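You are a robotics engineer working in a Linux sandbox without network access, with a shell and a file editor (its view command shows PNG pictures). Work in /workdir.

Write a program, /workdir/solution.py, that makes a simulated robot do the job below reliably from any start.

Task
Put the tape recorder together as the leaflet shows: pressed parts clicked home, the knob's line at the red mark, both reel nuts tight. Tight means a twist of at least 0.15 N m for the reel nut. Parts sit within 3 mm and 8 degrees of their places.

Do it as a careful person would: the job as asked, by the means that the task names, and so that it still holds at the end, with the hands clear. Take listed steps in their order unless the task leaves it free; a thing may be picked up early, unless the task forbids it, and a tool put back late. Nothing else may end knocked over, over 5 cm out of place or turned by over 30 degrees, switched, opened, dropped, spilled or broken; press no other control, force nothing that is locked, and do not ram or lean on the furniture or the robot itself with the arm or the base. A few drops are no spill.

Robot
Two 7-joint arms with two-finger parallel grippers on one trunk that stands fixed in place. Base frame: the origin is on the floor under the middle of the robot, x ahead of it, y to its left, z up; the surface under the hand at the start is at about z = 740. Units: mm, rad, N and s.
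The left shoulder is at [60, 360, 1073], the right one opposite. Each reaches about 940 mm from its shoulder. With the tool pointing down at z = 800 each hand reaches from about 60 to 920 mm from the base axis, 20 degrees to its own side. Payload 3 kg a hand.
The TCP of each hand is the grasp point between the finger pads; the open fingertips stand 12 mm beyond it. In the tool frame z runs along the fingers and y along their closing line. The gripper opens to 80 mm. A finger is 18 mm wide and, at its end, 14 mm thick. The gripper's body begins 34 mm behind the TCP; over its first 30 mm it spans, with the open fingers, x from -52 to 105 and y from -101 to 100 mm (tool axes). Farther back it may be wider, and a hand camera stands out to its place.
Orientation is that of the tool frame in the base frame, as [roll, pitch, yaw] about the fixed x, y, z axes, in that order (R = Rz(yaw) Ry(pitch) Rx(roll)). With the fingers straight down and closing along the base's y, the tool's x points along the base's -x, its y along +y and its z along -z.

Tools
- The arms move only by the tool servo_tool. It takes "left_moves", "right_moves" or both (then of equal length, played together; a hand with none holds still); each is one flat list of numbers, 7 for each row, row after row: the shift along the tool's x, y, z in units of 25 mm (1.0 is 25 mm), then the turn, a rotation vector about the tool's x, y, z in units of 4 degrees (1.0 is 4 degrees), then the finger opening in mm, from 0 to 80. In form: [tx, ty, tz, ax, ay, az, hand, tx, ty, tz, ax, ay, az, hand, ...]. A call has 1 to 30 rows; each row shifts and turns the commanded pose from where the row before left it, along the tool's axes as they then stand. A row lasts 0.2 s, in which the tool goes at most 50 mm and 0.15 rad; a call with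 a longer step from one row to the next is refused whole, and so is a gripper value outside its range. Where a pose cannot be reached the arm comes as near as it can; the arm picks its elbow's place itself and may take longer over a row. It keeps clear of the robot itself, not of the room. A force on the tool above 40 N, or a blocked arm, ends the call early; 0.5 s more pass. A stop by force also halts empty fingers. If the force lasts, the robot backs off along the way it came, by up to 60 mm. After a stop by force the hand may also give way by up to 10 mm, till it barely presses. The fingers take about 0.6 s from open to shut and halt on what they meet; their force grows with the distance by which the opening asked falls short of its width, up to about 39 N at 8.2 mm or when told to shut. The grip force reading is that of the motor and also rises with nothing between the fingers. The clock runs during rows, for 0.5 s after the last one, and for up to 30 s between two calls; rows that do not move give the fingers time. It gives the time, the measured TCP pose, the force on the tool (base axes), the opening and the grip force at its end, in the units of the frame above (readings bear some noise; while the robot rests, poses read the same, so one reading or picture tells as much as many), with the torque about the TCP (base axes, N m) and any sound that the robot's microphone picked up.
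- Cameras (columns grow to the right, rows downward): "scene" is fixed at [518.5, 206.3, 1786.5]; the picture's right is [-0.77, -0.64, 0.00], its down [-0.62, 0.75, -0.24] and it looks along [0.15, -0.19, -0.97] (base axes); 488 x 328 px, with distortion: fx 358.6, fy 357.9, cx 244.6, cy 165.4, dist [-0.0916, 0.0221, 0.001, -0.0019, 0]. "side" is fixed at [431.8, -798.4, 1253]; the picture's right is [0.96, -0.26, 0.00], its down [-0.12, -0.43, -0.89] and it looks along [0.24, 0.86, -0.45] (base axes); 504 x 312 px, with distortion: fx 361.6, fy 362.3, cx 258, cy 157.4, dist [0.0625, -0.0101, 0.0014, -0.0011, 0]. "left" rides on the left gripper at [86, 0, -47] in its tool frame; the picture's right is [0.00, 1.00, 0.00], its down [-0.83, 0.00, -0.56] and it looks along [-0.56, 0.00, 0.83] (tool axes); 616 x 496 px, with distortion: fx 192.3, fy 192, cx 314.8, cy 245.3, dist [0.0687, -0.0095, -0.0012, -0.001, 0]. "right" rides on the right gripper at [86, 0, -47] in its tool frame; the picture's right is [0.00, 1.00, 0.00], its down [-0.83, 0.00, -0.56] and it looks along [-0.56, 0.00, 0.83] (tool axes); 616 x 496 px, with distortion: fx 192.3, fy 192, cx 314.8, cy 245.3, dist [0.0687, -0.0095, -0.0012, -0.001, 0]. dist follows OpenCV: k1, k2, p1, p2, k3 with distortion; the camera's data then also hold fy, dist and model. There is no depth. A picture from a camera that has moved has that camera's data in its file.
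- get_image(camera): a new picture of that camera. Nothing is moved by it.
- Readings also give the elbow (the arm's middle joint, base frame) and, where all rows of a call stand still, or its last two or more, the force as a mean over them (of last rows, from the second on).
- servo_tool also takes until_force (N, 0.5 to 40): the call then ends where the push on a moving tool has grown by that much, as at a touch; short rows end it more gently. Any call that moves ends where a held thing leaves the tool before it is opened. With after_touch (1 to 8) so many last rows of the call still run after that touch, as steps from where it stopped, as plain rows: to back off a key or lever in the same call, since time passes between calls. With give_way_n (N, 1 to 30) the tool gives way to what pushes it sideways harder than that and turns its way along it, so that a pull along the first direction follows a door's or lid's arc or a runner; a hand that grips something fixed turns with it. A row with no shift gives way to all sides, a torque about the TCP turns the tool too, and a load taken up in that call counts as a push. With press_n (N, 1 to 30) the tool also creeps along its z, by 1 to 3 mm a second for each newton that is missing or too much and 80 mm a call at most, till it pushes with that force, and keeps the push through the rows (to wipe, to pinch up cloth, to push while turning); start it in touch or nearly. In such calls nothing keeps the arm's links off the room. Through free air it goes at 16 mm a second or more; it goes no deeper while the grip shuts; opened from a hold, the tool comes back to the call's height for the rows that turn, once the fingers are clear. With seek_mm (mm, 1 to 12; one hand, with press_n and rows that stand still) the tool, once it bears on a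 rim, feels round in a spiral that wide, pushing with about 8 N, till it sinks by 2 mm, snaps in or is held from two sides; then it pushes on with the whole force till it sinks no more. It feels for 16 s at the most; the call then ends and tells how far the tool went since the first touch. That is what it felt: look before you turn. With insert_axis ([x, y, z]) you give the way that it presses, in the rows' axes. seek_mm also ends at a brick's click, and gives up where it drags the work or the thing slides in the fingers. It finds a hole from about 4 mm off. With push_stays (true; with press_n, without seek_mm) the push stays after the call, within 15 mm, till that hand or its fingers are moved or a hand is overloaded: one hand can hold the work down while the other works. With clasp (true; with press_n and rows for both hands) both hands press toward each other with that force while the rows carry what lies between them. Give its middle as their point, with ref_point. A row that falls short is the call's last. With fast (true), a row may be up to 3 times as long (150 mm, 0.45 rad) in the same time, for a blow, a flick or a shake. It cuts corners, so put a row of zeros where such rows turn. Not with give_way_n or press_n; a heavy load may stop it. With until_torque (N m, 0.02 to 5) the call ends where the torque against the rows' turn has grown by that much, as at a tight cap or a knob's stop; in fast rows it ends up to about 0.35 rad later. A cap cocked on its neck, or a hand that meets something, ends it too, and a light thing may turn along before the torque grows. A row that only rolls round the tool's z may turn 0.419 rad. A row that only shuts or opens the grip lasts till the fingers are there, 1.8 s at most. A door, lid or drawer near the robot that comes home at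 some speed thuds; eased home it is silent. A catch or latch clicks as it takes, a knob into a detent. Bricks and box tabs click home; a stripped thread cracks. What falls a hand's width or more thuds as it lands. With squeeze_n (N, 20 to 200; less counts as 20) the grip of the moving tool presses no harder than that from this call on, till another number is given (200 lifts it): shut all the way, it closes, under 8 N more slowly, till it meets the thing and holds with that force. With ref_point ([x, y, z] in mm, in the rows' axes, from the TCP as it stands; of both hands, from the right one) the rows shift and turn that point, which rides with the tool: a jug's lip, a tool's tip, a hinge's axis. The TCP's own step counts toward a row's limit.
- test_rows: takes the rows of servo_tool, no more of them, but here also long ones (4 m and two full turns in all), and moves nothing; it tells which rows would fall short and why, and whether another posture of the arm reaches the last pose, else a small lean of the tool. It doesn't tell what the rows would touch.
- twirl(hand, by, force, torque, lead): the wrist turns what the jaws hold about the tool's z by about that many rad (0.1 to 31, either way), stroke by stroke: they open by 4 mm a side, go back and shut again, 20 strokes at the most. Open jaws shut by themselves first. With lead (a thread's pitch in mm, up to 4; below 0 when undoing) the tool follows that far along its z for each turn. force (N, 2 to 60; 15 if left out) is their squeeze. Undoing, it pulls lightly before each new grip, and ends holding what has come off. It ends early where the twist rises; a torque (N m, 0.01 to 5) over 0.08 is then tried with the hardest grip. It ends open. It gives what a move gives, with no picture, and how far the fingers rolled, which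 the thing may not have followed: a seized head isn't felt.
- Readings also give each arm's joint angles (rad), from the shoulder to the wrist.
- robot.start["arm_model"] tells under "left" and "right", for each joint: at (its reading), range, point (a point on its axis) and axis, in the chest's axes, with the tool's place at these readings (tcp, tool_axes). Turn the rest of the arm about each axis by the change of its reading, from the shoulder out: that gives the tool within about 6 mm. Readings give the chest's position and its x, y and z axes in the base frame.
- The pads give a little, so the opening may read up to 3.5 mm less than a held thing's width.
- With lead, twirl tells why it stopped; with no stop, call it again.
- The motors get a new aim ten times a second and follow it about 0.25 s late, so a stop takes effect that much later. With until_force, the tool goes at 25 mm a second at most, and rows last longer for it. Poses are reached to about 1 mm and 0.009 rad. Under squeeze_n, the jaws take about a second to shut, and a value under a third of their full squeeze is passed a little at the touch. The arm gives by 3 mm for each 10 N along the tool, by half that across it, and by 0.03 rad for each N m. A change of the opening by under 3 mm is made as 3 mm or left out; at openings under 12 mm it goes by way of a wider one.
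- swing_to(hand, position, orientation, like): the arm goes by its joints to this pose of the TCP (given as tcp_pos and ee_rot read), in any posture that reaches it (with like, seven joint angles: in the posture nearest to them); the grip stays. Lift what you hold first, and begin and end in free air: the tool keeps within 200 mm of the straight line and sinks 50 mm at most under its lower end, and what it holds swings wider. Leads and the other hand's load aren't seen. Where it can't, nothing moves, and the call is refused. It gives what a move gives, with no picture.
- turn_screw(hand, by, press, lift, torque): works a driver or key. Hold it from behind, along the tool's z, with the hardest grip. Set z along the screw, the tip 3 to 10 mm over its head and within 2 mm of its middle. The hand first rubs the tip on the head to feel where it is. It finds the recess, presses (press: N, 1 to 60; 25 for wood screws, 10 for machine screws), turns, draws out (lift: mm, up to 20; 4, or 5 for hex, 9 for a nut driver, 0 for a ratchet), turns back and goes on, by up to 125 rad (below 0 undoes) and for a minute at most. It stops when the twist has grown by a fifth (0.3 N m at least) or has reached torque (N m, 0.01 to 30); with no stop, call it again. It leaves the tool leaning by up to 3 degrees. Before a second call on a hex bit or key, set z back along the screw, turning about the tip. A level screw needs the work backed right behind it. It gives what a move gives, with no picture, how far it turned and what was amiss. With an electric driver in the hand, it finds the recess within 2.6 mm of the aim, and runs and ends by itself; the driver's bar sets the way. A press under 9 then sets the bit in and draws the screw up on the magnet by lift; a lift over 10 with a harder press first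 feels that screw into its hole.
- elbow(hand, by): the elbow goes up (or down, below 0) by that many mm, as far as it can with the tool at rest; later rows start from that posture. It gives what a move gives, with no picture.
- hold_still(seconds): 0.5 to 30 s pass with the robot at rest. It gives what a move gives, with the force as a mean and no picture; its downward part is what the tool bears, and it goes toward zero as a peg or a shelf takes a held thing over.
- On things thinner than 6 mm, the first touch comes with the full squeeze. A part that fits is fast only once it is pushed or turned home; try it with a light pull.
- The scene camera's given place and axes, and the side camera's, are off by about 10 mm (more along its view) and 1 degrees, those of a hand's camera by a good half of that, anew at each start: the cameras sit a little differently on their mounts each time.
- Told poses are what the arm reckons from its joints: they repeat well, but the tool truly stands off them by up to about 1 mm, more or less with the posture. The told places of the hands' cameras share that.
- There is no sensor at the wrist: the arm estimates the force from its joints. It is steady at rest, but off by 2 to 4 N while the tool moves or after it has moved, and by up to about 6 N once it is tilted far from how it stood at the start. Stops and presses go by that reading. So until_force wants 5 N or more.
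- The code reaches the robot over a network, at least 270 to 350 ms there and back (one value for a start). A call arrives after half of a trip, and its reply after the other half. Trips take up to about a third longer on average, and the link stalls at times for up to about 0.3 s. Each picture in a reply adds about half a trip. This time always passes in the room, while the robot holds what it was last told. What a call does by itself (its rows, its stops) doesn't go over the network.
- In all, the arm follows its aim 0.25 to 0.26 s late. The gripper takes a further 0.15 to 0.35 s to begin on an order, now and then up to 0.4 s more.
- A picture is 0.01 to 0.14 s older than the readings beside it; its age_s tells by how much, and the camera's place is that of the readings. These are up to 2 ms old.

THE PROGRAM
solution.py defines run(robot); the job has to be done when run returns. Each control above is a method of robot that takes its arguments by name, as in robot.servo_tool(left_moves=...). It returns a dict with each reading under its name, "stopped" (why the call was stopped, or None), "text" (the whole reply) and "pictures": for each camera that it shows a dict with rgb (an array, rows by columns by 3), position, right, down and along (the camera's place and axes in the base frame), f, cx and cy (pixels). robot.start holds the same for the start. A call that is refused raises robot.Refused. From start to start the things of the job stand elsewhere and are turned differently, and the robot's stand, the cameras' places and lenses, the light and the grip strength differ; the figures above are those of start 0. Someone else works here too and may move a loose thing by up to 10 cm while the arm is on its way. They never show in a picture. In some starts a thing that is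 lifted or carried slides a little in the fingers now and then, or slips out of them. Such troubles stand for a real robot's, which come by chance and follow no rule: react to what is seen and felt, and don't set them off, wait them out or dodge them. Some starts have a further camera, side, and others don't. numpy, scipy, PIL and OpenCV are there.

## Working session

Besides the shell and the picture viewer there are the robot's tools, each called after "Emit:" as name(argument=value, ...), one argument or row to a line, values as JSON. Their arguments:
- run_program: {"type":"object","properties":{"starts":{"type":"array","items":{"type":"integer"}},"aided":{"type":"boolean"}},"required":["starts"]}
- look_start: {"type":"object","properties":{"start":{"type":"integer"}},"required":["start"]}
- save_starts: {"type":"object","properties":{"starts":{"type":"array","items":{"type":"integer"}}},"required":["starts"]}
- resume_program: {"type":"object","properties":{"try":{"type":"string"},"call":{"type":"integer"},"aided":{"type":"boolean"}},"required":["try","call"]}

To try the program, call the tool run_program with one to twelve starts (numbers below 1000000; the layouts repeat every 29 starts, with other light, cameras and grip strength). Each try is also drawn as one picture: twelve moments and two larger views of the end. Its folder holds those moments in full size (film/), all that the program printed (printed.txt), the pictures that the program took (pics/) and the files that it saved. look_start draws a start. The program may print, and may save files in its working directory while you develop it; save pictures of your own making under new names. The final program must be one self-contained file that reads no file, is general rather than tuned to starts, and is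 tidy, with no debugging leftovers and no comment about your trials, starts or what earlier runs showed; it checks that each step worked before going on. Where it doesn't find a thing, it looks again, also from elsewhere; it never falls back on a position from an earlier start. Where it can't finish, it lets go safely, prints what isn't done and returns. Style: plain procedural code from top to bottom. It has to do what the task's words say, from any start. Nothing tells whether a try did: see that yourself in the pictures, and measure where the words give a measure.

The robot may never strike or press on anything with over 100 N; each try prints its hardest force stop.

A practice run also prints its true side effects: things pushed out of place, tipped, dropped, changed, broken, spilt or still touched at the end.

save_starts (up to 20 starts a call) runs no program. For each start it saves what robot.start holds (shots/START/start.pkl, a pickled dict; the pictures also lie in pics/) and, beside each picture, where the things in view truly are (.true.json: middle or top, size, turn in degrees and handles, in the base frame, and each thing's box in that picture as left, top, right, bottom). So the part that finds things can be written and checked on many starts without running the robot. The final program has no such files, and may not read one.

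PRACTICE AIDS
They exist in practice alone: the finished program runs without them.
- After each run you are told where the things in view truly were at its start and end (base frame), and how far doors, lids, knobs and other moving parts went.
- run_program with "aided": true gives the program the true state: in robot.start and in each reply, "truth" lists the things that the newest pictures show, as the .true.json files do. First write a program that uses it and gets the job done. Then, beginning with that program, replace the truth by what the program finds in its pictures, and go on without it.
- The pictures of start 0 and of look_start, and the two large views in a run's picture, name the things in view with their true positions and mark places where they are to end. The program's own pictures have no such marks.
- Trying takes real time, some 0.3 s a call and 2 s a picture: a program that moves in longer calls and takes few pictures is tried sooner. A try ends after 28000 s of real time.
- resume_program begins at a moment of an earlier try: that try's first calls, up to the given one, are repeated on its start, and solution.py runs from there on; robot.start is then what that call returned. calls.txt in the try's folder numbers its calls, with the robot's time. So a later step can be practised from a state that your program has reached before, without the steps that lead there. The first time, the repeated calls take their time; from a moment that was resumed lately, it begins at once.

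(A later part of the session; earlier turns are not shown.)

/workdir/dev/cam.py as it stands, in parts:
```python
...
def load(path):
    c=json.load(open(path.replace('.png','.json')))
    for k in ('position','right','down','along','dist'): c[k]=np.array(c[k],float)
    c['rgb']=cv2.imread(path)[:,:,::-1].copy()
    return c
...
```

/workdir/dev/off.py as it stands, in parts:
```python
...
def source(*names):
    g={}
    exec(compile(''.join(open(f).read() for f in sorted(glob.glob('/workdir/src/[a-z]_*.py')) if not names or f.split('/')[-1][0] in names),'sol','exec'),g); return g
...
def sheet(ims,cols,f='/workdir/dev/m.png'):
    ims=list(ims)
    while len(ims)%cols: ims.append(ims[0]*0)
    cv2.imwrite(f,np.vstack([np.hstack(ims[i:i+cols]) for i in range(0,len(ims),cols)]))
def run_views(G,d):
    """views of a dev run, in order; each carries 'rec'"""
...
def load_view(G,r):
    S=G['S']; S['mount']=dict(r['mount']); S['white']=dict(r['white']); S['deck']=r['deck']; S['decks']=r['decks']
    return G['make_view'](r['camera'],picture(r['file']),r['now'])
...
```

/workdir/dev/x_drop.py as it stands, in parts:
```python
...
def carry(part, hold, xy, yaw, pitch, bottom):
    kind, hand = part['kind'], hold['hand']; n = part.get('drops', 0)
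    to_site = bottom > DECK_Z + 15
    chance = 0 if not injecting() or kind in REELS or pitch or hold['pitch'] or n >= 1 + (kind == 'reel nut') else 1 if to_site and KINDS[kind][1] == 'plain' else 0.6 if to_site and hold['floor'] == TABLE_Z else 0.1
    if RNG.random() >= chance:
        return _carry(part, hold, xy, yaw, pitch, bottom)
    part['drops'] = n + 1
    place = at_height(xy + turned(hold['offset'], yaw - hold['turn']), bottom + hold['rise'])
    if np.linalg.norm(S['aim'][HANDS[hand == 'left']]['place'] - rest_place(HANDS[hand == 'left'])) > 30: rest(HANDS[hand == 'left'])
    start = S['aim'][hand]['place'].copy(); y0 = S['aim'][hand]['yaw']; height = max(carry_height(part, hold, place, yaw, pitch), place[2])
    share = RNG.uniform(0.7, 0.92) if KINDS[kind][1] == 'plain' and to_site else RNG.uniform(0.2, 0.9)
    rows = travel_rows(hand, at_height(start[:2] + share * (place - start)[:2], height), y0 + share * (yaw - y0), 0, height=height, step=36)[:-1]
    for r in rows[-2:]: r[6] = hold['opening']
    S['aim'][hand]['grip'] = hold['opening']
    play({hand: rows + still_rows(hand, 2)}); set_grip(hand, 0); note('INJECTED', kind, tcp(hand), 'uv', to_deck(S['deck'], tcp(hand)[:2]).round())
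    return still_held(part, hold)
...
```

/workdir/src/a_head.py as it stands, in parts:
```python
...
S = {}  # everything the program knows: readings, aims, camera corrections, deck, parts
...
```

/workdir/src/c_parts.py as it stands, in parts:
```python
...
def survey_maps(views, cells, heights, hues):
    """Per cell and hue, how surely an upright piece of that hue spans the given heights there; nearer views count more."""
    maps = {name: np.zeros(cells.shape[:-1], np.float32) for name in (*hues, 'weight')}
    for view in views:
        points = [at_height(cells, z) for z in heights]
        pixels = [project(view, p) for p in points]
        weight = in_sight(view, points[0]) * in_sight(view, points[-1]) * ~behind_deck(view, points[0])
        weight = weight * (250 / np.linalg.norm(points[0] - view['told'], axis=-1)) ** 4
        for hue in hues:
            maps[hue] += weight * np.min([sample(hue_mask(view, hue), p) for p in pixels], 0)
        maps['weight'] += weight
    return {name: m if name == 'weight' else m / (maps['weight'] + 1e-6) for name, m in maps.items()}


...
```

Emit:
run_program(
  starts=[92,95,107,68,84,65,85,76,72,59,61,79],
  aided=true,
)

```text
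start 92: the program ran to its end; ended at 2061 s after 960 calls; force stops 0; side effects: none; picture: runs/027_start92/film.png
truly, at the start (base frame, mm): tape recorder middle [864.0, 65.0, 792.0], turned -89.0 degrees; reel platter middle [899.0, 307.0, 745.0], turned 148.0 degrees; full reel middle [830.0, -227.0, 746.0], turned -122.0 degrees; guide roller middle [755.0, 248.0, 747.0], turned -53.0 degrees; reel platter middle [601.0, 49.0, 745.0], turned 105.0 degrees; empty reel middle [749.0, 368.0, 746.0], turned 177.0 degrees; guide roller middle [646.0, 380.0, 747.0], turned 155.0 degrees; pinch roller middle [605.0, -110.0, 747.0], turned 83.0 degrees; reel nut middle [640.0, 319.0, 748.0], turned 113.0 degrees; reel nut middle [602.0, -185.0, 748.0], turned -71.0 degrees; roller cap middle [696.0, -266.0, 746.0], turned -168.0 degrees; roller cap middle [651.0, -168.0, 746.0], turned -136.0 degrees; roller cap middle [684.0, 5.0, 746.0], turned -18.0 degrees; head block middle [633.0, 157.0, 749.0], turned 81.0 degrees; head cover middle [702.0, 154.0, 752.0], turned -130.0 degrees; speed knob middle [712.0, -136.0, 748.0], turned 31.0 degrees
truly, at the end (base frame, mm): tape recorder middle [709.0, 64.0, 792.0], turned -90.0 degrees; reel platter middle [751.0, 136.0, 817.0], turned 32.0 degrees; full reel middle [751.0, 135.0, 828.0], turned -89.0 degrees; guide roller middle [659.0, -54.0, 819.0], turned -88.0 degrees; reel platter middle [751.0, -8.0, 817.0], turned 122.0 degrees; empty reel middle [750.0, -7.0, 828.0], turned 151.0 degrees; guide roller middle [659.0, 182.0, 819.0], turned 64.0 degrees; pinch roller middle [635.0, 6.0, 819.0], turned 53.0 degrees; reel nut middle [751.0, 136.0, 849.0], turned 126.0 degrees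; reel nut middle [751.0, -8.0, 849.0], turned 86.0 degrees; roller cap middle [667.0, -92.0, 746.0], turned -119.0 degrees; roller cap middle [635.0, 6.0, 833.0], turned -157.0 degrees; roller cap middle [659.0, 182.0, 833.0], turned -82.0 degrees; head block middle [651.0, 76.0, 822.0], turned -90.0 degrees; head cover middle [651.0, 76.0, 824.0], turned -91.0 degrees; speed knob middle [625.0, 142.0, 822.0], turned -91.0 degrees
Not done: roller cap

start 95: the program ran to its end; ended at 2202 s after 1017 calls; force stops 0; side effects: none; picture: runs/027_start95/film.png
truly, at the start (base frame, mm): tape recorder middle [894.0, 115.0, 792.0], turned -88.0 degrees; reel platter middle [610.0, 322.0, 745.0], turned -110.0 degrees; full reel middle [870.0, -140.0, 746.0], turned -155.0 degrees; guide roller middle [676.0, 86.0, 747.0], turned -10.0 degrees; reel platter middle [649.0, -83.0, 745.0], turned -74.0 degrees; empty reel middle [808.0, 358.0, 746.0], turned -90.0 degrees; guide roller middle [723.0, 152.0, 747.0], turned -104.0 degrees; pinch roller middle [617.0, 398.0, 747.0], turned 99.0 degrees; reel nut middle [692.0, 338.0, 748.0], turned -132.0 degrees; reel nut middle [714.0, -100.0, 748.0], turned 76.0 degrees; roller cap middle [651.0, -206.0, 746.0], turned 22.0 degrees; roller cap middle [713.0, 247.0, 746.0], turned -58.0 degrees; roller cap middle [597.0, 132.0, 746.0], turned -75.0 degrees; head block middle [640.0, 226.0, 749.0], turned -80.0 degrees; head cover middle [742.0, -206.0, 752.0], turned -57.0 degrees; speed knob middle [635.0, 96.0, 748.0], turned -106.0 degrees
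truly, at the end (base frame, mm): tape recorder middle [709.0, 113.0, 792.0], turned -90.0 degrees; reel platter middle [751.0, 185.0, 817.0], turned -49.0 degrees; full reel middle [751.0, 184.0, 828.0], turned -89.0 degrees; guide roller middle [659.0, -5.0, 819.0], turned 63.0 degrees; reel platter middle [750.0, 41.0, 817.0], turned -146.0 degrees; empty reel middle [751.0, 40.0, 828.0], turned -89.0 degrees; guide roller middle [659.0, 231.0, 819.0], turned 80.0 degrees; pinch roller middle [635.0, 55.0, 819.0], turned 99.0 degrees; reel nut middle [751.0, 185.0, 849.0], turned 16.0 degrees; reel nut middle [714.0, -100.0, 748.0], turned 76.0 degrees; roller cap middle [659.0, -5.0, 833.0], turned 30.0 degrees; roller cap middle [659.0, 231.0, 833.0], turned 16.0 degrees; roller cap middle [635.0, 55.0, 833.0], turned -33.0 degrees; head block middle [651.0, 125.0, 822.0], turned -90.0 degrees; head cover middle [651.0, 125.0, 824.0], turned 90.0 degrees; speed knob middle [625.0, 191.0, 822.0], turned -91.0 degrees
Not done: reel nut

start 107: the program ran to its end; ended at 2086 s after 933 calls; force stops 0; side effects: none; picture: runs/027_start107/film.png
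truly, at the start (base frame, mm): tape recorder middle [899.0, 78.0, 792.0], turned -84.0 degrees; reel platter middle [674.0, 389.0, 745.0], turned -115.0 degrees; full reel middle [869.0, -187.0, 746.0], turned -118.0 degrees; guide roller middle [676.0, 297.0, 747.0], turned -51.0 degrees; reel platter middle [632.0, -10.0, 745.0], turned 119.0 degrees; empty reel middle [803.0, 319.0, 746.0], turned 85.0 degrees; guide roller middle [660.0, -155.0, 747.0], turned -162.0 degrees; pinch roller middle [590.0, 85.0, 747.0], turned -156.0 degrees; reel nut middle [699.0, 235.0, 748.0], turned -158.0 degrees; reel nut middle [710.0, -90.0, 748.0], turned -60.0 degrees; roller cap middle [642.0, 167.0, 746.0], turned -70.0 degrees; roller cap middle [722.0, 164.0, 746.0], turned -31.0 degrees; roller cap middle [588.0, -70.0, 746.0], turned -106.0 degrees; head block middle [605.0, 238.0, 749.0], turned 173.0 degrees; head cover middle [718.0, 47.0, 752.0], turned 72.0 degrees; speed knob middle [684.0, -212.0, 748.0], turned 139.0 degrees
truly, at the end (base frame, mm): tape recorder middle [712.0, 76.0, 792.0], turned -90.0 degrees; reel platter middle [754.0, 149.0, 817.0], turned -139.0 degrees; full reel middle [753.0, 149.0, 828.0], turned 150.0 degrees; guide roller middle [662.0, 194.0, 819.0], turned -40.0 degrees; reel platter middle [754.0, 4.0, 817.0], turned 144.0 degrees; empty reel middle [753.0, 5.0, 828.0], turned 151.0 degrees; guide roller middle [661.0, -42.0, 819.0], turned -152.0 degrees; pinch roller middle [637.0, 18.0, 819.0], turned 165.0 degrees; reel nut middle [669.0, 29.0, 826.0], turned -47.0 degrees; reel nut middle [625.0, -136.0, 748.0], turned -42.0 degrees; roller cap middle [662.0, 194.0, 833.0], turned -124.0 degrees; roller cap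 middle [680.0, 46.0, 819.0], turned 148.0 degrees; roller cap middle [662.0, -42.0, 833.0], turned 40.0 degrees; head block middle [654.0, 89.0, 822.0], turned -90.0 degrees; head cover middle [654.0, 89.0, 824.0], turned 90.0 degrees; speed knob middle [628.0, 155.0, 822.0], turned -88.0 degrees
Not done: roller cap, reel nut, reel nut

start 68: the program ran to its end; ended at 1933 s after 895 calls; force stops 0; side effects: none; picture: runs/027_start68/film.png
truly, at the start (base frame, mm): tape recorder middle [851.0, 79.0, 792.0], turned -93.0 degrees; reel platter middle [666.0, 186.0, 745.0], turned 14.0 degrees; full reel middle [785.0, -180.0, 746.0], turned -102.0 degrees; guide roller middle [633.0, 366.0, 747.0], turned 51.0 degrees; reel platter middle [628.0, -82.0, 745.0], turned 74.0 degrees; empty reel middle [821.0, 314.0, 746.0], turned -94.0 degrees; guide roller middle [614.0, 261.0, 747.0], turned 176.0 degrees; pinch roller middle [659.0, 93.0, 747.0], turned 178.0 degrees; reel nut middle [652.0, 292.0, 748.0], turned -179.0 degrees; reel nut middle [631.0, -259.0, 748.0], turned -19.0 degrees; roller cap middle [703.0, 37.0, 746.0], turned -93.0 degrees; roller cap middle [886.0, -136.0, 746.0], turned 84.0 degrees; roller cap middle [579.0, -142.0, 746.0], turned 121.0 degrees; head block middle [567.0, 350.0, 749.0], turned -68.0 degrees; head cover middle [631.0, 28.0, 752.0], turned -115.0 degrees; speed knob middle [554.0, -46.0, 748.0], turned 88.0 degrees
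truly, at the end (base frame, mm): tape recorder middle [711.0, 79.0, 792.0], turned -91.0 degrees; reel platter middle [754.0, 150.0, 817.0], turned -23.0 degrees; full reel middle [753.0, 151.0, 828.0], turned 148.0 degrees; guide roller middle [662.0, 198.0, 819.0], turned -60.0 degrees; reel platter middle [752.0, 7.0, 817.0], turned 178.0 degrees; empty reel middle [752.0, 6.0, 828.0], turned -92.0 degrees; guide roller middle [659.0, -38.0, 819.0], turned 144.0 degrees; pinch roller middle [636.0, 22.0, 819.0], turned -156.0 degrees; reel nut middle [753.0, 151.0, 849.0], turned -153.0 degrees; reel nut middle [631.0, -259.0, 748.0], turned -19.0 degrees; roller cap middle [662.0, 198.0, 833.0], turned -57.0 degrees; roller cap middle [636.0, 22.0, 833.0], turned -163.0 degrees; roller cap middle [624.0, -81.0, 746.0], turned 105.0 degrees; head block middle [653.0, 92.0, 822.0], turned -91.0 degrees; head cover middle [653.0, 92.0, 824.0], turned -91.0 degrees; speed knob middle [628.0, 158.0, 822.0], turned -90.0 degrees
Not done: roller cap, reel nut

start 84: the program ran to its end; ended at 1745 s after 661 calls; force stops 0; side effects: none; picture: runs/027_start84/film.png
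truly, at the start (base frame, mm): tape recorder middle [872.0, -93.0, 792.0], turned -95.0 degrees; reel platter middle [589.0, -13.0, 745.0], turned -32.0 degrees; full reel middle [795.0, -375.0, 746.0], turned -105.0 degrees; guide roller middle [658.0, -15.0, 747.0], turned -147.0 degrees; reel platter middle [692.0, -188.0, 745.0], turned -107.0 degrees; empty reel middle [803.0, 177.0, 746.0], turned -88.0 degrees; guide roller middle [564.0, 133.0, 747.0], turned -35.0 degrees; pinch roller middle [669.0, 75.0, 747.0], turned -33.0 degrees; reel nut middle [636.0, 137.0, 748.0], turned -106.0 degrees; reel nut middle [667.0, -419.0, 748.0], turned 148.0 degrees; roller cap middle [608.0, -436.0, 746.0], turned -120.0 degrees; roller cap middle [628.0, -231.0, 746.0], turned -122.0 degrees; roller cap middle [617.0, -379.0, 746.0], turned 45.0 degrees; head block middle [714.0, -51.0, 749.0], turned -78.0 degrees; head cover middle [642.0, -284.0, 752.0], turned 159.0 degrees; speed knob middle [575.0, -165.0, 748.0], turned -107.0 degrees
truly, at the end (base frame, mm): tape recorder middle [708.0, -91.0, 792.0], turned -90.0 degrees; reel platter middle [751.0, -19.0, 817.0], turned -63.0 degrees; full reel middle [751.0, -21.0, 828.0], turned -91.0 degrees; guide roller middle [658.0, -209.0, 819.0], turned 154.0 degrees; reel platter middle [750.0, -164.0, 817.0], turned -17.0 degrees; empty reel middle [750.0, -165.0, 828.0], turned -92.0 degrees; guide roller middle [659.0, 27.0, 819.0], turned -65.0 degrees; pinch roller middle [634.0, -149.0, 819.0], turned 27.0 degrees; reel nut middle [751.0, -19.0, 841.0], turned -116.0 degrees; reel nut middle [750.0, -163.0, 841.0], turned 132.0 degrees; roller cap middle [658.0, -209.0, 833.0], turned -120.0 degrees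; roller cap middle [659.0, 27.0, 833.0], turned -129.0 degrees; roller cap middle [634.0, -149.0, 833.0], turned 45.0 degrees; head block middle [650.0, -79.0, 822.0], turned -90.0 degrees; head cover middle [650.0, -79.0, 824.0], turned 90.0 degrees; speed knob middle [625.0, -13.0, 822.0], turned -88.0 degrees
The tape recorder is put together.

start 65: the program ran to its end; ended at 1651 s after 654 calls; force stops 0; side effects: none; picture: runs/027_start65/film.png
truly, at the start (base frame, mm): tape recorder middle [879.0, -55.0, 792.0], turned 92.0 degrees; reel platter middle [675.0, 201.0, 745.0], turned -115.0 degrees; full reel middle [738.0, -322.0, 746.0], turned -176.0 degrees; guide roller middle [596.0, 141.0, 747.0], turned 164.0 degrees; reel platter middle [676.0, 70.0, 745.0], turned -140.0 degrees; empty reel middle [885.0, 208.0, 746.0], turned -86.0 degrees; guide roller middle [658.0, -126.0, 747.0], turned 10.0 degrees; pinch roller middle [700.0, -39.0, 747.0], turned -39.0 degrees; reel nut middle [732.0, 272.0, 748.0], turned 132.0 degrees; reel nut middle [623.0, -276.0, 748.0], turned 115.0 degrees; roller cap middle [733.0, -154.0, 746.0], turned -109.0 degrees; roller cap middle [712.0, -112.0, 746.0], turned -105.0 degrees; roller cap middle [687.0, -171.0, 746.0], turned 157.0 degrees; head block middle [625.0, 279.0, 749.0], turned -34.0 degrees; head cover middle [584.0, -145.0, 752.0], turned 130.0 degrees; speed knob middle [600.0, -40.0, 748.0], turned -177.0 degrees
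truly, at the end (base frame, mm): tape recorder middle [675.0, -53.0, 792.0], turned 90.0 degrees; reel platter middle [633.0, 19.0, 817.0], turned -115.0 degrees; full reel middle [633.0, -126.0, 828.0], turned -151.0 degrees; guide roller middle [725.0, 65.0, 819.0], turned -167.0 degrees; reel platter middle [634.0, -125.0, 817.0], turned -170.0 degrees; empty reel middle [634.0, 19.0, 828.0], turned -30.0 degrees; guide roller middle [725.0, -171.0, 819.0], turned 102.0 degrees; pinch roller middle [749.0, 6.0, 819.0], turned -70.0 degrees; reel nut middle [633.0, 19.0, 841.0], turned 22.0 degrees; reel nut middle [633.0, -125.0, 841.0], turned 97.0 degrees; roller cap middle [749.0, 5.0, 833.0], turned 161.0 degrees; roller cap middle [725.0, 65.0, 833.0], turned -165.0 degrees; roller cap middle [725.0, -171.0, 833.0], turned 157.0 degrees; head block middle [733.0, -65.0, 822.0], turned 90.0 degrees; head cover middle [733.0, -65.0, 824.0], turned 90.0 degrees; speed knob middle [759.0, -131.0, 822.0], turned 89.0 degrees
The tape recorder is put together.

start 85: the program ran to its end; ended at 1543 s after 597 calls; force stops 0; side effects: none; picture: runs/027_start85/film.png
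truly, at the start (base frame, mm): tape recorder middle [873.0, -44.0, 792.0], turned -89.0 degrees; reel platter middle [579.0, -4.0, 745.0], turned -83.0 degrees; full reel middle [936.0, -319.0, 746.0], turned -154.0 degrees; guide roller middle [659.0, 230.0, 747.0], turned -13.0 degrees; reel platter middle [603.0, -314.0, 745.0], turned -169.0 degrees; empty reel middle [832.0, 220.0, 746.0], turned -179.0 degrees; guide roller middle [694.0, 188.0, 747.0], turned 164.0 degrees; pinch roller middle [608.0, 211.0, 747.0], turned 50.0 degrees; reel nut middle [721.0, 244.0, 748.0], turned -60.0 degrees; reel nut middle [759.0, -262.0, 748.0], turned -180.0 degrees; roller cap middle [583.0, 70.0, 746.0], turned 147.0 degrees; roller cap middle [723.0, -386.0, 746.0], turned -59.0 degrees; roller cap middle [799.0, -351.0, 746.0], turned -86.0 degrees; head block middle [707.0, 105.0, 749.0], turned 95.0 degrees; head cover middle [658.0, -199.0, 752.0], turned 140.0 degrees; speed knob middle [654.0, 11.0, 748.0], turned -92.0 degrees
truly, at the end (base frame, mm): tape recorder middle [710.0, -45.0, 792.0], turned -91.0 degrees; reel platter middle [753.0, 27.0, 817.0], turned -83.0 degrees; full reel middle [752.0, 26.0, 828.0], turned 149.0 degrees; guide roller middle [662.0, 73.0, 819.0], turned -8.0 degrees; reel platter middle [751.0, -117.0, 817.0], turned -170.0 degrees; empty reel middle [751.0, -118.0, 828.0], turned 149.0 degrees; guide roller middle [659.0, -162.0, 819.0], turned 164.0 degrees; pinch roller middle [636.0, -102.0, 819.0], turned 80.0 degrees; reel nut middle [753.0, 26.0, 841.0], turned -79.0 degrees; reel nut middle [751.0, -118.0, 841.0], turned 161.0 degrees; roller cap middle [662.0, 73.0, 833.0], turned 146.0 degrees; roller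 cap middle [659.0, -163.0, 833.0], turned -26.0 degrees; roller cap middle [636.0, -102.0, 833.0], turned -26.0 degrees; head block middle [652.0, -32.0, 822.0], turned -91.0 degrees; head cover middle [652.0, -32.0, 824.0], turned 89.0 degrees; speed knob middle [627.0, 34.0, 822.0], turned -91.0 degrees
The tape recorder is put together.

start 76: the program ran to its end; ended at 1279 s after 496 calls; force stops 0; side effects: none; picture: runs/027_start76/film.png
truly, at the start (base frame, mm): tape recorder middle [873.0, -31.0, 792.0], turned -89.0 degrees; reel platter middle [602.0, -5.0, 745.0], turned 23.0 degrees; full reel middle [815.0, -267.0, 746.0], turned -88.0 degrees; guide roller middle [675.0, 239.0, 747.0], turned 123.0 degrees; reel platter middle [657.0, -247.0, 745.0], turned -126.0 degrees; empty reel middle [793.0, 206.0, 746.0], turned -91.0 degrees; guide roller middle [676.0, 68.0, 747.0], turned -113.0 degrees; pinch roller middle [678.0, 143.0, 747.0], turned -88.0 degrees; reel nut middle [618.0, 220.0, 748.0], turned -30.0 degrees; reel nut middle [803.0, -376.0, 748.0], turned 76.0 degrees; roller cap middle [683.0, -63.0, 746.0], turned 21.0 degrees; roller cap middle [695.0, -185.0, 746.0], turned 163.0 degrees; roller cap middle [652.0, -156.0, 746.0], turned -125.0 degrees; head block middle [684.0, 15.0, 749.0], turned -163.0 degrees; head cover middle [609.0, -349.0, 752.0], turned -13.0 degrees; speed knob middle [708.0, -104.0, 748.0], turned -74.0 degrees
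truly, at the end (base frame, mm): tape recorder middle [709.0, -30.0, 792.0], turned -90.0 degrees; reel platter middle [751.0, 43.0, 817.0], turned -37.0 degrees; full reel middle [751.0, 41.0, 828.0], turned -92.0 degrees; guide roller middle [659.0, 88.0, 819.0], turned 124.0 degrees; reel platter middle [751.0, -102.0, 817.0], turned -126.0 degrees; empty reel middle [751.0, -103.0, 828.0], turned -90.0 degrees; guide roller middle [660.0, -148.0, 819.0], turned 158.0 degrees; pinch roller middle [635.0, -88.0, 819.0], turned -58.0 degrees; reel nut middle [751.0, 42.0, 841.0], turned -44.0 degrees; reel nut middle [751.0, -102.0, 841.0], turned 60.0 degrees; roller cap middle [659.0, 88.0, 833.0], turned 81.0 degrees; roller cap middle [659.0, -148.0, 833.0], turned -167.0 degrees; roller cap middle [635.0, -88.0, 833.0], turned -124.0 degrees; head block middle [651.0, -18.0, 822.0], turned -90.0 degrees; head cover middle [651.0, -18.0, 824.0], turned -90.0 degrees; speed knob middle [625.0, 48.0, 822.0], turned -89.0 degrees
The tape recorder is put together.

start 72: the program ran to its end; ended at 1335 s after 509 calls; force stops 0; side effects: none; picture: runs/027_start72/film.png
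truly, at the start (base frame, mm): tape recorder middle [872.0, 49.0, 792.0], turned -94.0 degrees; reel platter middle [626.0, 97.0, 745.0], turned 124.0 degrees; full reel middle [853.0, -217.0, 746.0], turned -85.0 degrees; guide roller middle [645.0, 185.0, 747.0], turned 119.0 degrees; reel platter middle [593.0, -262.0, 745.0], turned -85.0 degrees; empty reel middle [789.0, 301.0, 746.0], turned 25.0 degrees; guide roller middle [712.0, 99.0, 747.0], turned -97.0 degrees; pinch roller middle [736.0, -166.0, 747.0], turned 125.0 degrees; reel nut middle [672.0, 326.0, 748.0], turned -116.0 degrees; reel nut middle [670.0, -224.0, 748.0], turned 70.0 degrees; roller cap middle [718.0, 62.0, 746.0], turned -140.0 degrees; roller cap middle [690.0, -288.0, 746.0], turned 17.0 degrees; roller cap middle [616.0, -39.0, 746.0], turned -69.0 degrees; head block middle [614.0, -178.0, 749.0], turned 75.0 degrees; head cover middle [691.0, -27.0, 752.0], turned -85.0 degrees; speed knob middle [713.0, -109.0, 748.0], turned -111.0 degrees
truly, at the end (base frame, mm): tape recorder middle [709.0, 49.0, 792.0], turned -90.0 degrees; reel platter middle [752.0, 122.0, 817.0], turned 94.0 degrees; full reel middle [751.0, 120.0, 828.0], turned -91.0 degrees; guide roller middle [659.0, 167.0, 819.0], turned 90.0 degrees; reel platter middle [752.0, -22.0, 817.0], turned -85.0 degrees; empty reel middle [752.0, -22.0, 828.0], turned 32.0 degrees; guide roller middle [660.0, -69.0, 819.0], turned 172.0 degrees; pinch roller middle [635.0, -9.0, 819.0], turned 95.0 degrees; reel nut middle [751.0, 122.0, 841.0], turned -132.0 degrees; reel nut middle [752.0, -22.0, 841.0], turned 55.0 degrees; roller cap middle [659.0, 167.0, 833.0], turned 120.0 degrees; roller cap middle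 [660.0, -69.0, 833.0], turned 17.0 degrees; roller cap middle [636.0, -9.0, 833.0], turned 20.0 degrees; head block middle [651.0, 61.0, 822.0], turned -90.0 degrees; head cover middle [651.0, 61.0, 824.0], turned -90.0 degrees; speed knob middle [625.0, 127.0, 822.0], turned -90.0 degrees
The tape recorder is put together.

start 59: the program ran to its end; ended at 1266 s after 502 calls; force stops 0; side effects: none; picture: runs/027_start59/film.png
truly, at the start (base frame, mm): tape recorder middle [883.0, 27.0, 792.0], turned -97.0 degrees; reel platter middle [687.0, -28.0, 745.0], turned 81.0 degrees; full reel middle [838.0, -260.0, 746.0], turned -91.0 degrees; guide roller middle [626.0, 254.0, 747.0], turned -25.0 degrees; reel platter middle [620.0, -166.0, 745.0], turned 149.0 degrees; empty reel middle [799.0, 283.0, 746.0], turned -74.0 degrees; guide roller middle [563.0, 141.0, 747.0], turned -174.0 degrees; pinch roller middle [600.0, 316.0, 747.0], turned 28.0 degrees; reel nut middle [674.0, 248.0, 748.0], turned 142.0 degrees; reel nut middle [590.0, -270.0, 748.0], turned 162.0 degrees; roller cap middle [697.0, 50.0, 746.0], turned -88.0 degrees; roller cap middle [764.0, -173.0, 746.0], turned -102.0 degrees; roller cap middle [692.0, -223.0, 746.0], turned 145.0 degrees; head block middle [616.0, 113.0, 749.0], turned -74.0 degrees; head cover middle [726.0, -292.0, 752.0], turned -157.0 degrees; speed knob middle [698.0, -167.0, 748.0], turned 93.0 degrees
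truly, at the end (base frame, mm): tape recorder middle [712.0, 28.0, 792.0], turned -90.0 degrees; reel platter middle [755.0, 100.0, 817.0], turned 51.0 degrees; full reel middle [755.0, 99.0, 828.0], turned -89.0 degrees; guide roller middle [663.0, 146.0, 819.0], turned -25.0 degrees; reel platter middle [754.0, -45.0, 817.0], turned 149.0 degrees; empty reel middle [754.0, -46.0, 828.0], turned -91.0 degrees; guide roller middle [662.0, -90.0, 819.0], turned -144.0 degrees; pinch roller middle [638.0, -30.0, 819.0], turned 27.0 degrees; reel nut middle [754.0, 99.0, 841.0], turned 125.0 degrees; reel nut middle [754.0, -45.0, 841.0], turned 145.0 degrees; roller cap middle [663.0, 146.0, 833.0], turned 2.0 degrees; roller cap middle [638.0, -30.0, 833.0], turned -103.0 degrees; roller cap middle [662.0, -90.0, 833.0], turned 115.0 degrees; head block middle [654.0, 40.0, 822.0], turned -91.0 degrees; head cover middle [654.0, 40.0, 824.0], turned -90.0 degrees; speed knob middle [629.0, 106.0, 822.0], turned -91.0 degrees
The tape recorder is put together.

start 61: the program ran to its end; ended at 1332 s after 523 calls; force stops 0; side effects: none; picture: runs/027_start61/film.png
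truly, at the start (base frame, mm): tape recorder middle [871.0, 13.0, 792.0], turned -90.0 degrees; reel platter middle [931.0, 247.0, 745.0], turned 119.0 degrees; full reel middle [854.0, -268.0, 746.0], turned -25.0 degrees; guide roller middle [661.0, 162.0, 747.0], turned 30.0 degrees; reel platter middle [710.0, -109.0, 745.0], turned -80.0 degrees; empty reel middle [780.0, 247.0, 746.0], turned -85.0 degrees; guide roller middle [724.0, 142.0, 747.0], turned -75.0 degrees; pinch roller middle [601.0, 170.0, 747.0], turned -22.0 degrees; reel nut middle [675.0, 303.0, 748.0], turned -83.0 degrees; reel nut middle [709.0, -279.0, 748.0], turned 128.0 degrees; roller cap middle [730.0, -226.0, 746.0], turned -169.0 degrees; roller cap middle [727.0, 26.0, 746.0], turned -19.0 degrees; roller cap middle [659.0, -51.0, 746.0], turned 59.0 degrees; head block middle [618.0, 297.0, 749.0], turned 146.0 degrees; head cover middle [645.0, 13.0, 752.0], turned 167.0 degrees; speed knob middle [718.0, -29.0, 748.0], turned -111.0 degrees
truly, at the end (base frame, mm): tape recorder middle [709.0, 13.0, 792.0], turned -90.0 degrees; full reel middle [751.0, 85.0, 828.0], turned 29.0 degrees; guide roller middle [659.0, 131.0, 819.0], turned -27.0 degrees; reel platter middle [751.0, -59.0, 817.0], turned 11.0 degrees; empty reel middle [751.0, -61.0, 828.0], turned -91.0 degrees; guide roller middle [659.0, -106.0, 819.0], turned 45.0 degrees; pinch roller middle [635.0, -45.0, 819.0], turned -81.0 degrees; reel nut middle [751.0, 85.0, 841.0], turned -125.0 degrees; reel nut middle [751.0, -59.0, 841.0], turned 111.0 degrees; roller cap middle [659.0, -105.0, 833.0], turned -169.0 degrees; roller cap middle [659.0, 131.0, 833.0], turned 100.0 degrees; roller cap middle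 [635.0, -45.0, 833.0], turned 178.0 degrees; head block middle [651.0, 25.0, 822.0], turned -90.0 degrees; head cover middle [651.0, 25.0, 824.0], turned 90.0 degrees; speed knob middle [625.0, 91.0, 822.0], turned -91.0 degrees; tall block middle [618.0, 432.0, 780.0], turned -92.0 degrees
The tape recorder is put together.

start 79: the program ran to its end; ended at 1334 s after 532 calls; force stops 0; side effects: none; picture: runs/027_start79/film.png
truly, at the start (base frame, mm): tape recorder middle [877.0, -24.0, 792.0], turned -83.0 degrees; reel platter middle [576.0, 211.0, 745.0], turned -88.0 degrees; full reel middle [774.0, -274.0, 746.0], turned -11.0 degrees; guide roller middle [600.0, 34.0, 747.0], turned 169.0 degrees; reel platter middle [643.0, -312.0, 745.0], turned -89.0 degrees; empty reel middle [934.0, 233.0, 746.0], turned 77.0 degrees; guide roller middle [655.0, 73.0, 747.0], turned -139.0 degrees; pinch roller middle [585.0, -12.0, 747.0], turned 75.0 degrees; reel nut middle [816.0, 230.0, 748.0], turned 10.0 degrees; reel nut middle [628.0, -147.0, 748.0], turned -147.0 degrees; roller cap middle [656.0, 215.0, 746.0], turned -74.0 degrees; roller cap middle [669.0, -244.0, 746.0], turned 120.0 degrees; roller cap middle [596.0, -78.0, 746.0], turned -135.0 degrees; head block middle [704.0, 265.0, 749.0], turned 6.0 degrees; head cover middle [696.0, -15.0, 752.0], turned -139.0 degrees; speed knob middle [695.0, -84.0, 748.0], turned 143.0 degrees
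truly, at the end (base frame, mm): tape recorder middle [709.0, -26.0, 792.0], turned -90.0 degrees; reel platter middle [752.0, 46.0, 817.0], turned -88.0 degrees; full reel middle [752.0, 47.0, 828.0], turned 30.0 degrees; guide roller middle [660.0, -143.0, 819.0], turned 139.0 degrees; reel platter middle [751.0, -97.0, 817.0], turned -89.0 degrees; empty reel middle [752.0, -97.0, 828.0], turned 29.0 degrees; guide roller middle [659.0, 92.0, 819.0], turned 161.0 degrees; pinch roller middle [635.0, -84.0, 819.0], turned 15.0 degrees; reel nut middle [752.0, 46.0, 841.0], turned -6.0 degrees; reel nut middle [751.0, -98.0, 841.0], turned -101.0 degrees; roller cap middle [660.0, 93.0, 833.0], turned -74.0 degrees; roller cap middle [659.0, -143.0, 833.0], turned 120.0 degrees; roller cap middle [635.0, -83.0, 833.0], turned -166.0 degrees; head block middle [651.0, -13.0, 822.0], turned -90.0 degrees; head cover middle [651.0, -13.0, 824.0], turned 90.0 degrees; speed knob middle [626.0, 53.0, 822.0], turned -91.0 degrees
The tape recorder is put together.
```

```bash
cd /workdir; grep -n 'heard\|stopped' runs/027_start61/log.txt | grep -v "until_force\|press_n\|twist" | cut -c1-200 | head; grep ' shift \|ORACLE\|pick failed\|not in place' runs/027_start61/log.txt | cut -c1-140; cd dev; python - <<'EOF'
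from off import *
G=source(*'abc'); R=run_views(G,'/workdir/runs/027_start61'); last=None
for r in R:
    for t in r['truth'] or []:
        if t['name'] not in G['KINDS'] and t['name']!='tape recorder' and (t['name'],t['centre'],t['yaw'])!=last: last=(t['name'],t['centre'],t['yaw']); print(r['t'],t)
EOF
```

```text
24 shift head cover left [645.  14. 167.] 0 [645.   218.44] yaw -13 -90 0 0 15
78 shift reel platter right [ 710. -109.   -0.] 0 [ 695.   -191.56] yaw 0 90 15 15 12
110 shift pinch roller left [602. 171.   0.] 0 [595.   243.44] yaw 20 -30 0 0 24
139 shift speed knob right [718. -30. 340.] 0 [ 770.   -191.56] yaw 0 70 15 15 4
168 shift guide roller left [661. 163.   0.] 0 [675.   253.44] yaw -70 -130 0 0 17
197 shift guide roller left [724. 143.  -0.] 0 [710.   288.44] yaw -180 -30 -30 -30 11
226 shift roller cap right [658. -51.  -0.] 0 [ 635.   -191.56] yaw 20 90 0 0 37
252 shift roller cap right [727.  27.  -0.] 0 [ 635.   -221.56] yaw 180 -80 -30 -30 10
710 shift reel platter left [931. 248.  -0.] 0 [645.   253.44] yaw -180 90 -38 -38 17
```

View /workdir/runs/027_start61/film.png

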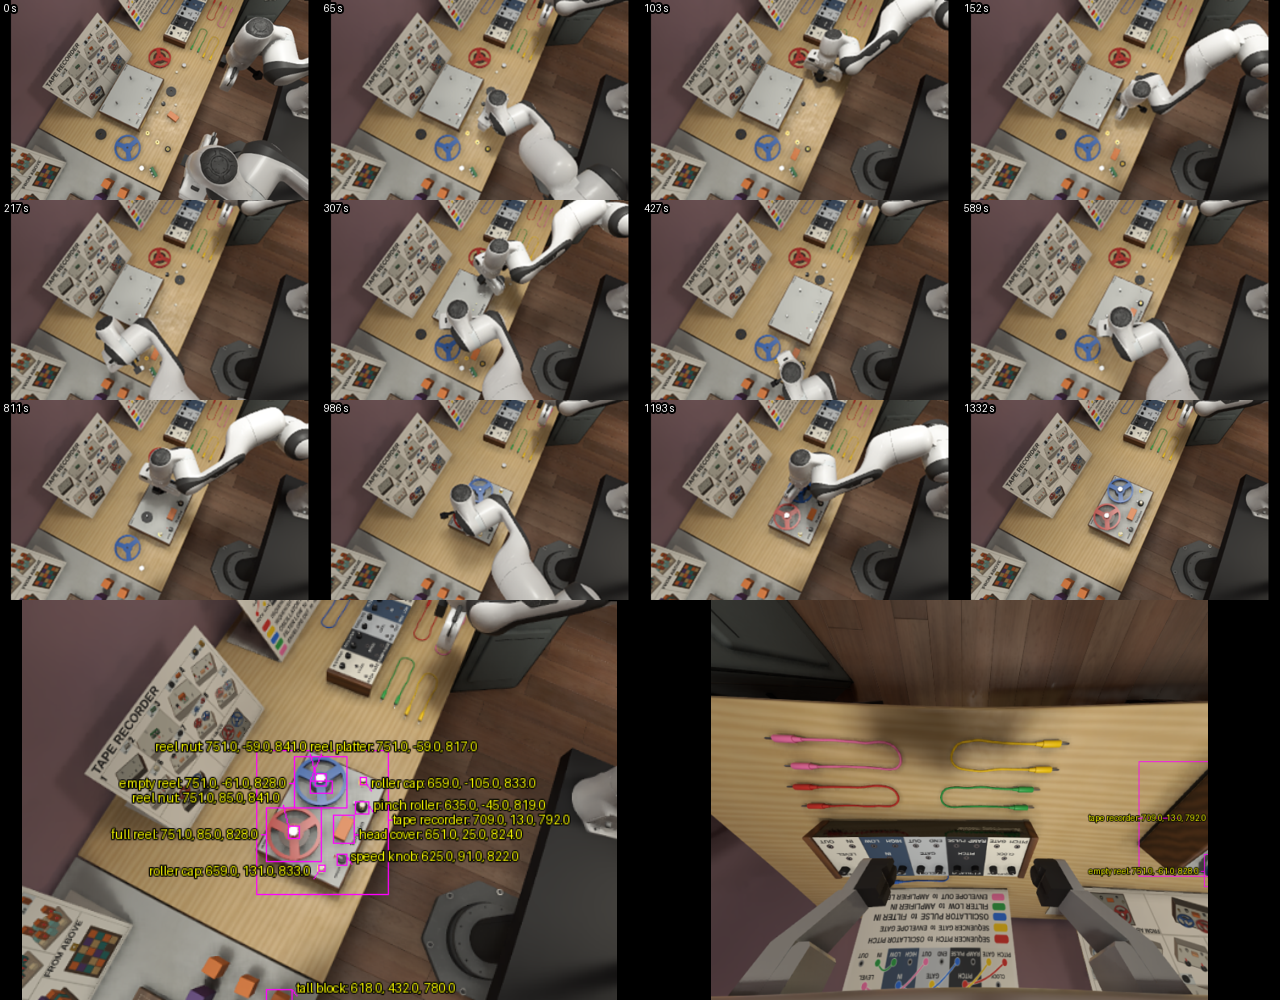

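```bash
cd /workdir/dev && python - <<'EOF'
from off import *
G=source(*'abc'); S=G['S']; R=run_views(G,'/workdir/runs/027_start61'); ims=[]; P=np.array([618,432,820.]); last=-99
mount=R[-1]['mount']
for r in R:
    if r['camera']!='left': continue
    v=load_view(G,r); S['mount']=mount
    if not G['in_sight'](v,P) or r['t']-last<45 or (P-v['told'])@v['axes'][2]<0.55*np.linalg.norm(P-v['told']): continue
    last=r['t']; cells=G['grid']((548,362),(688,502),0.6); im=G['sample'](v['rgb'],G['project'](v,G['at_height'](cells,820.)))
    im=(np.clip(im[:,:,::-1]/150,0,1.7)**0.7*170).astype(np.uint8).copy(); cv2.putText(im,'%.0f'%r['t'],(5,15),0,0.5,(0,255,255)); cv2.drawMarker(im,(117,117),(255,0,0)); ims.append(im)
sheet(ims[:18],6); s=pickle.load(open('/workdir/runs/027_start61/state1.pkl','rb')); q=s['room']; q=q[np.hypot(q[:,0]-618,q[:,1]-432)<40]; print(len(q),q[:,2].max() if len(q) else 0)
EOF
```

```text
246 835.0
```

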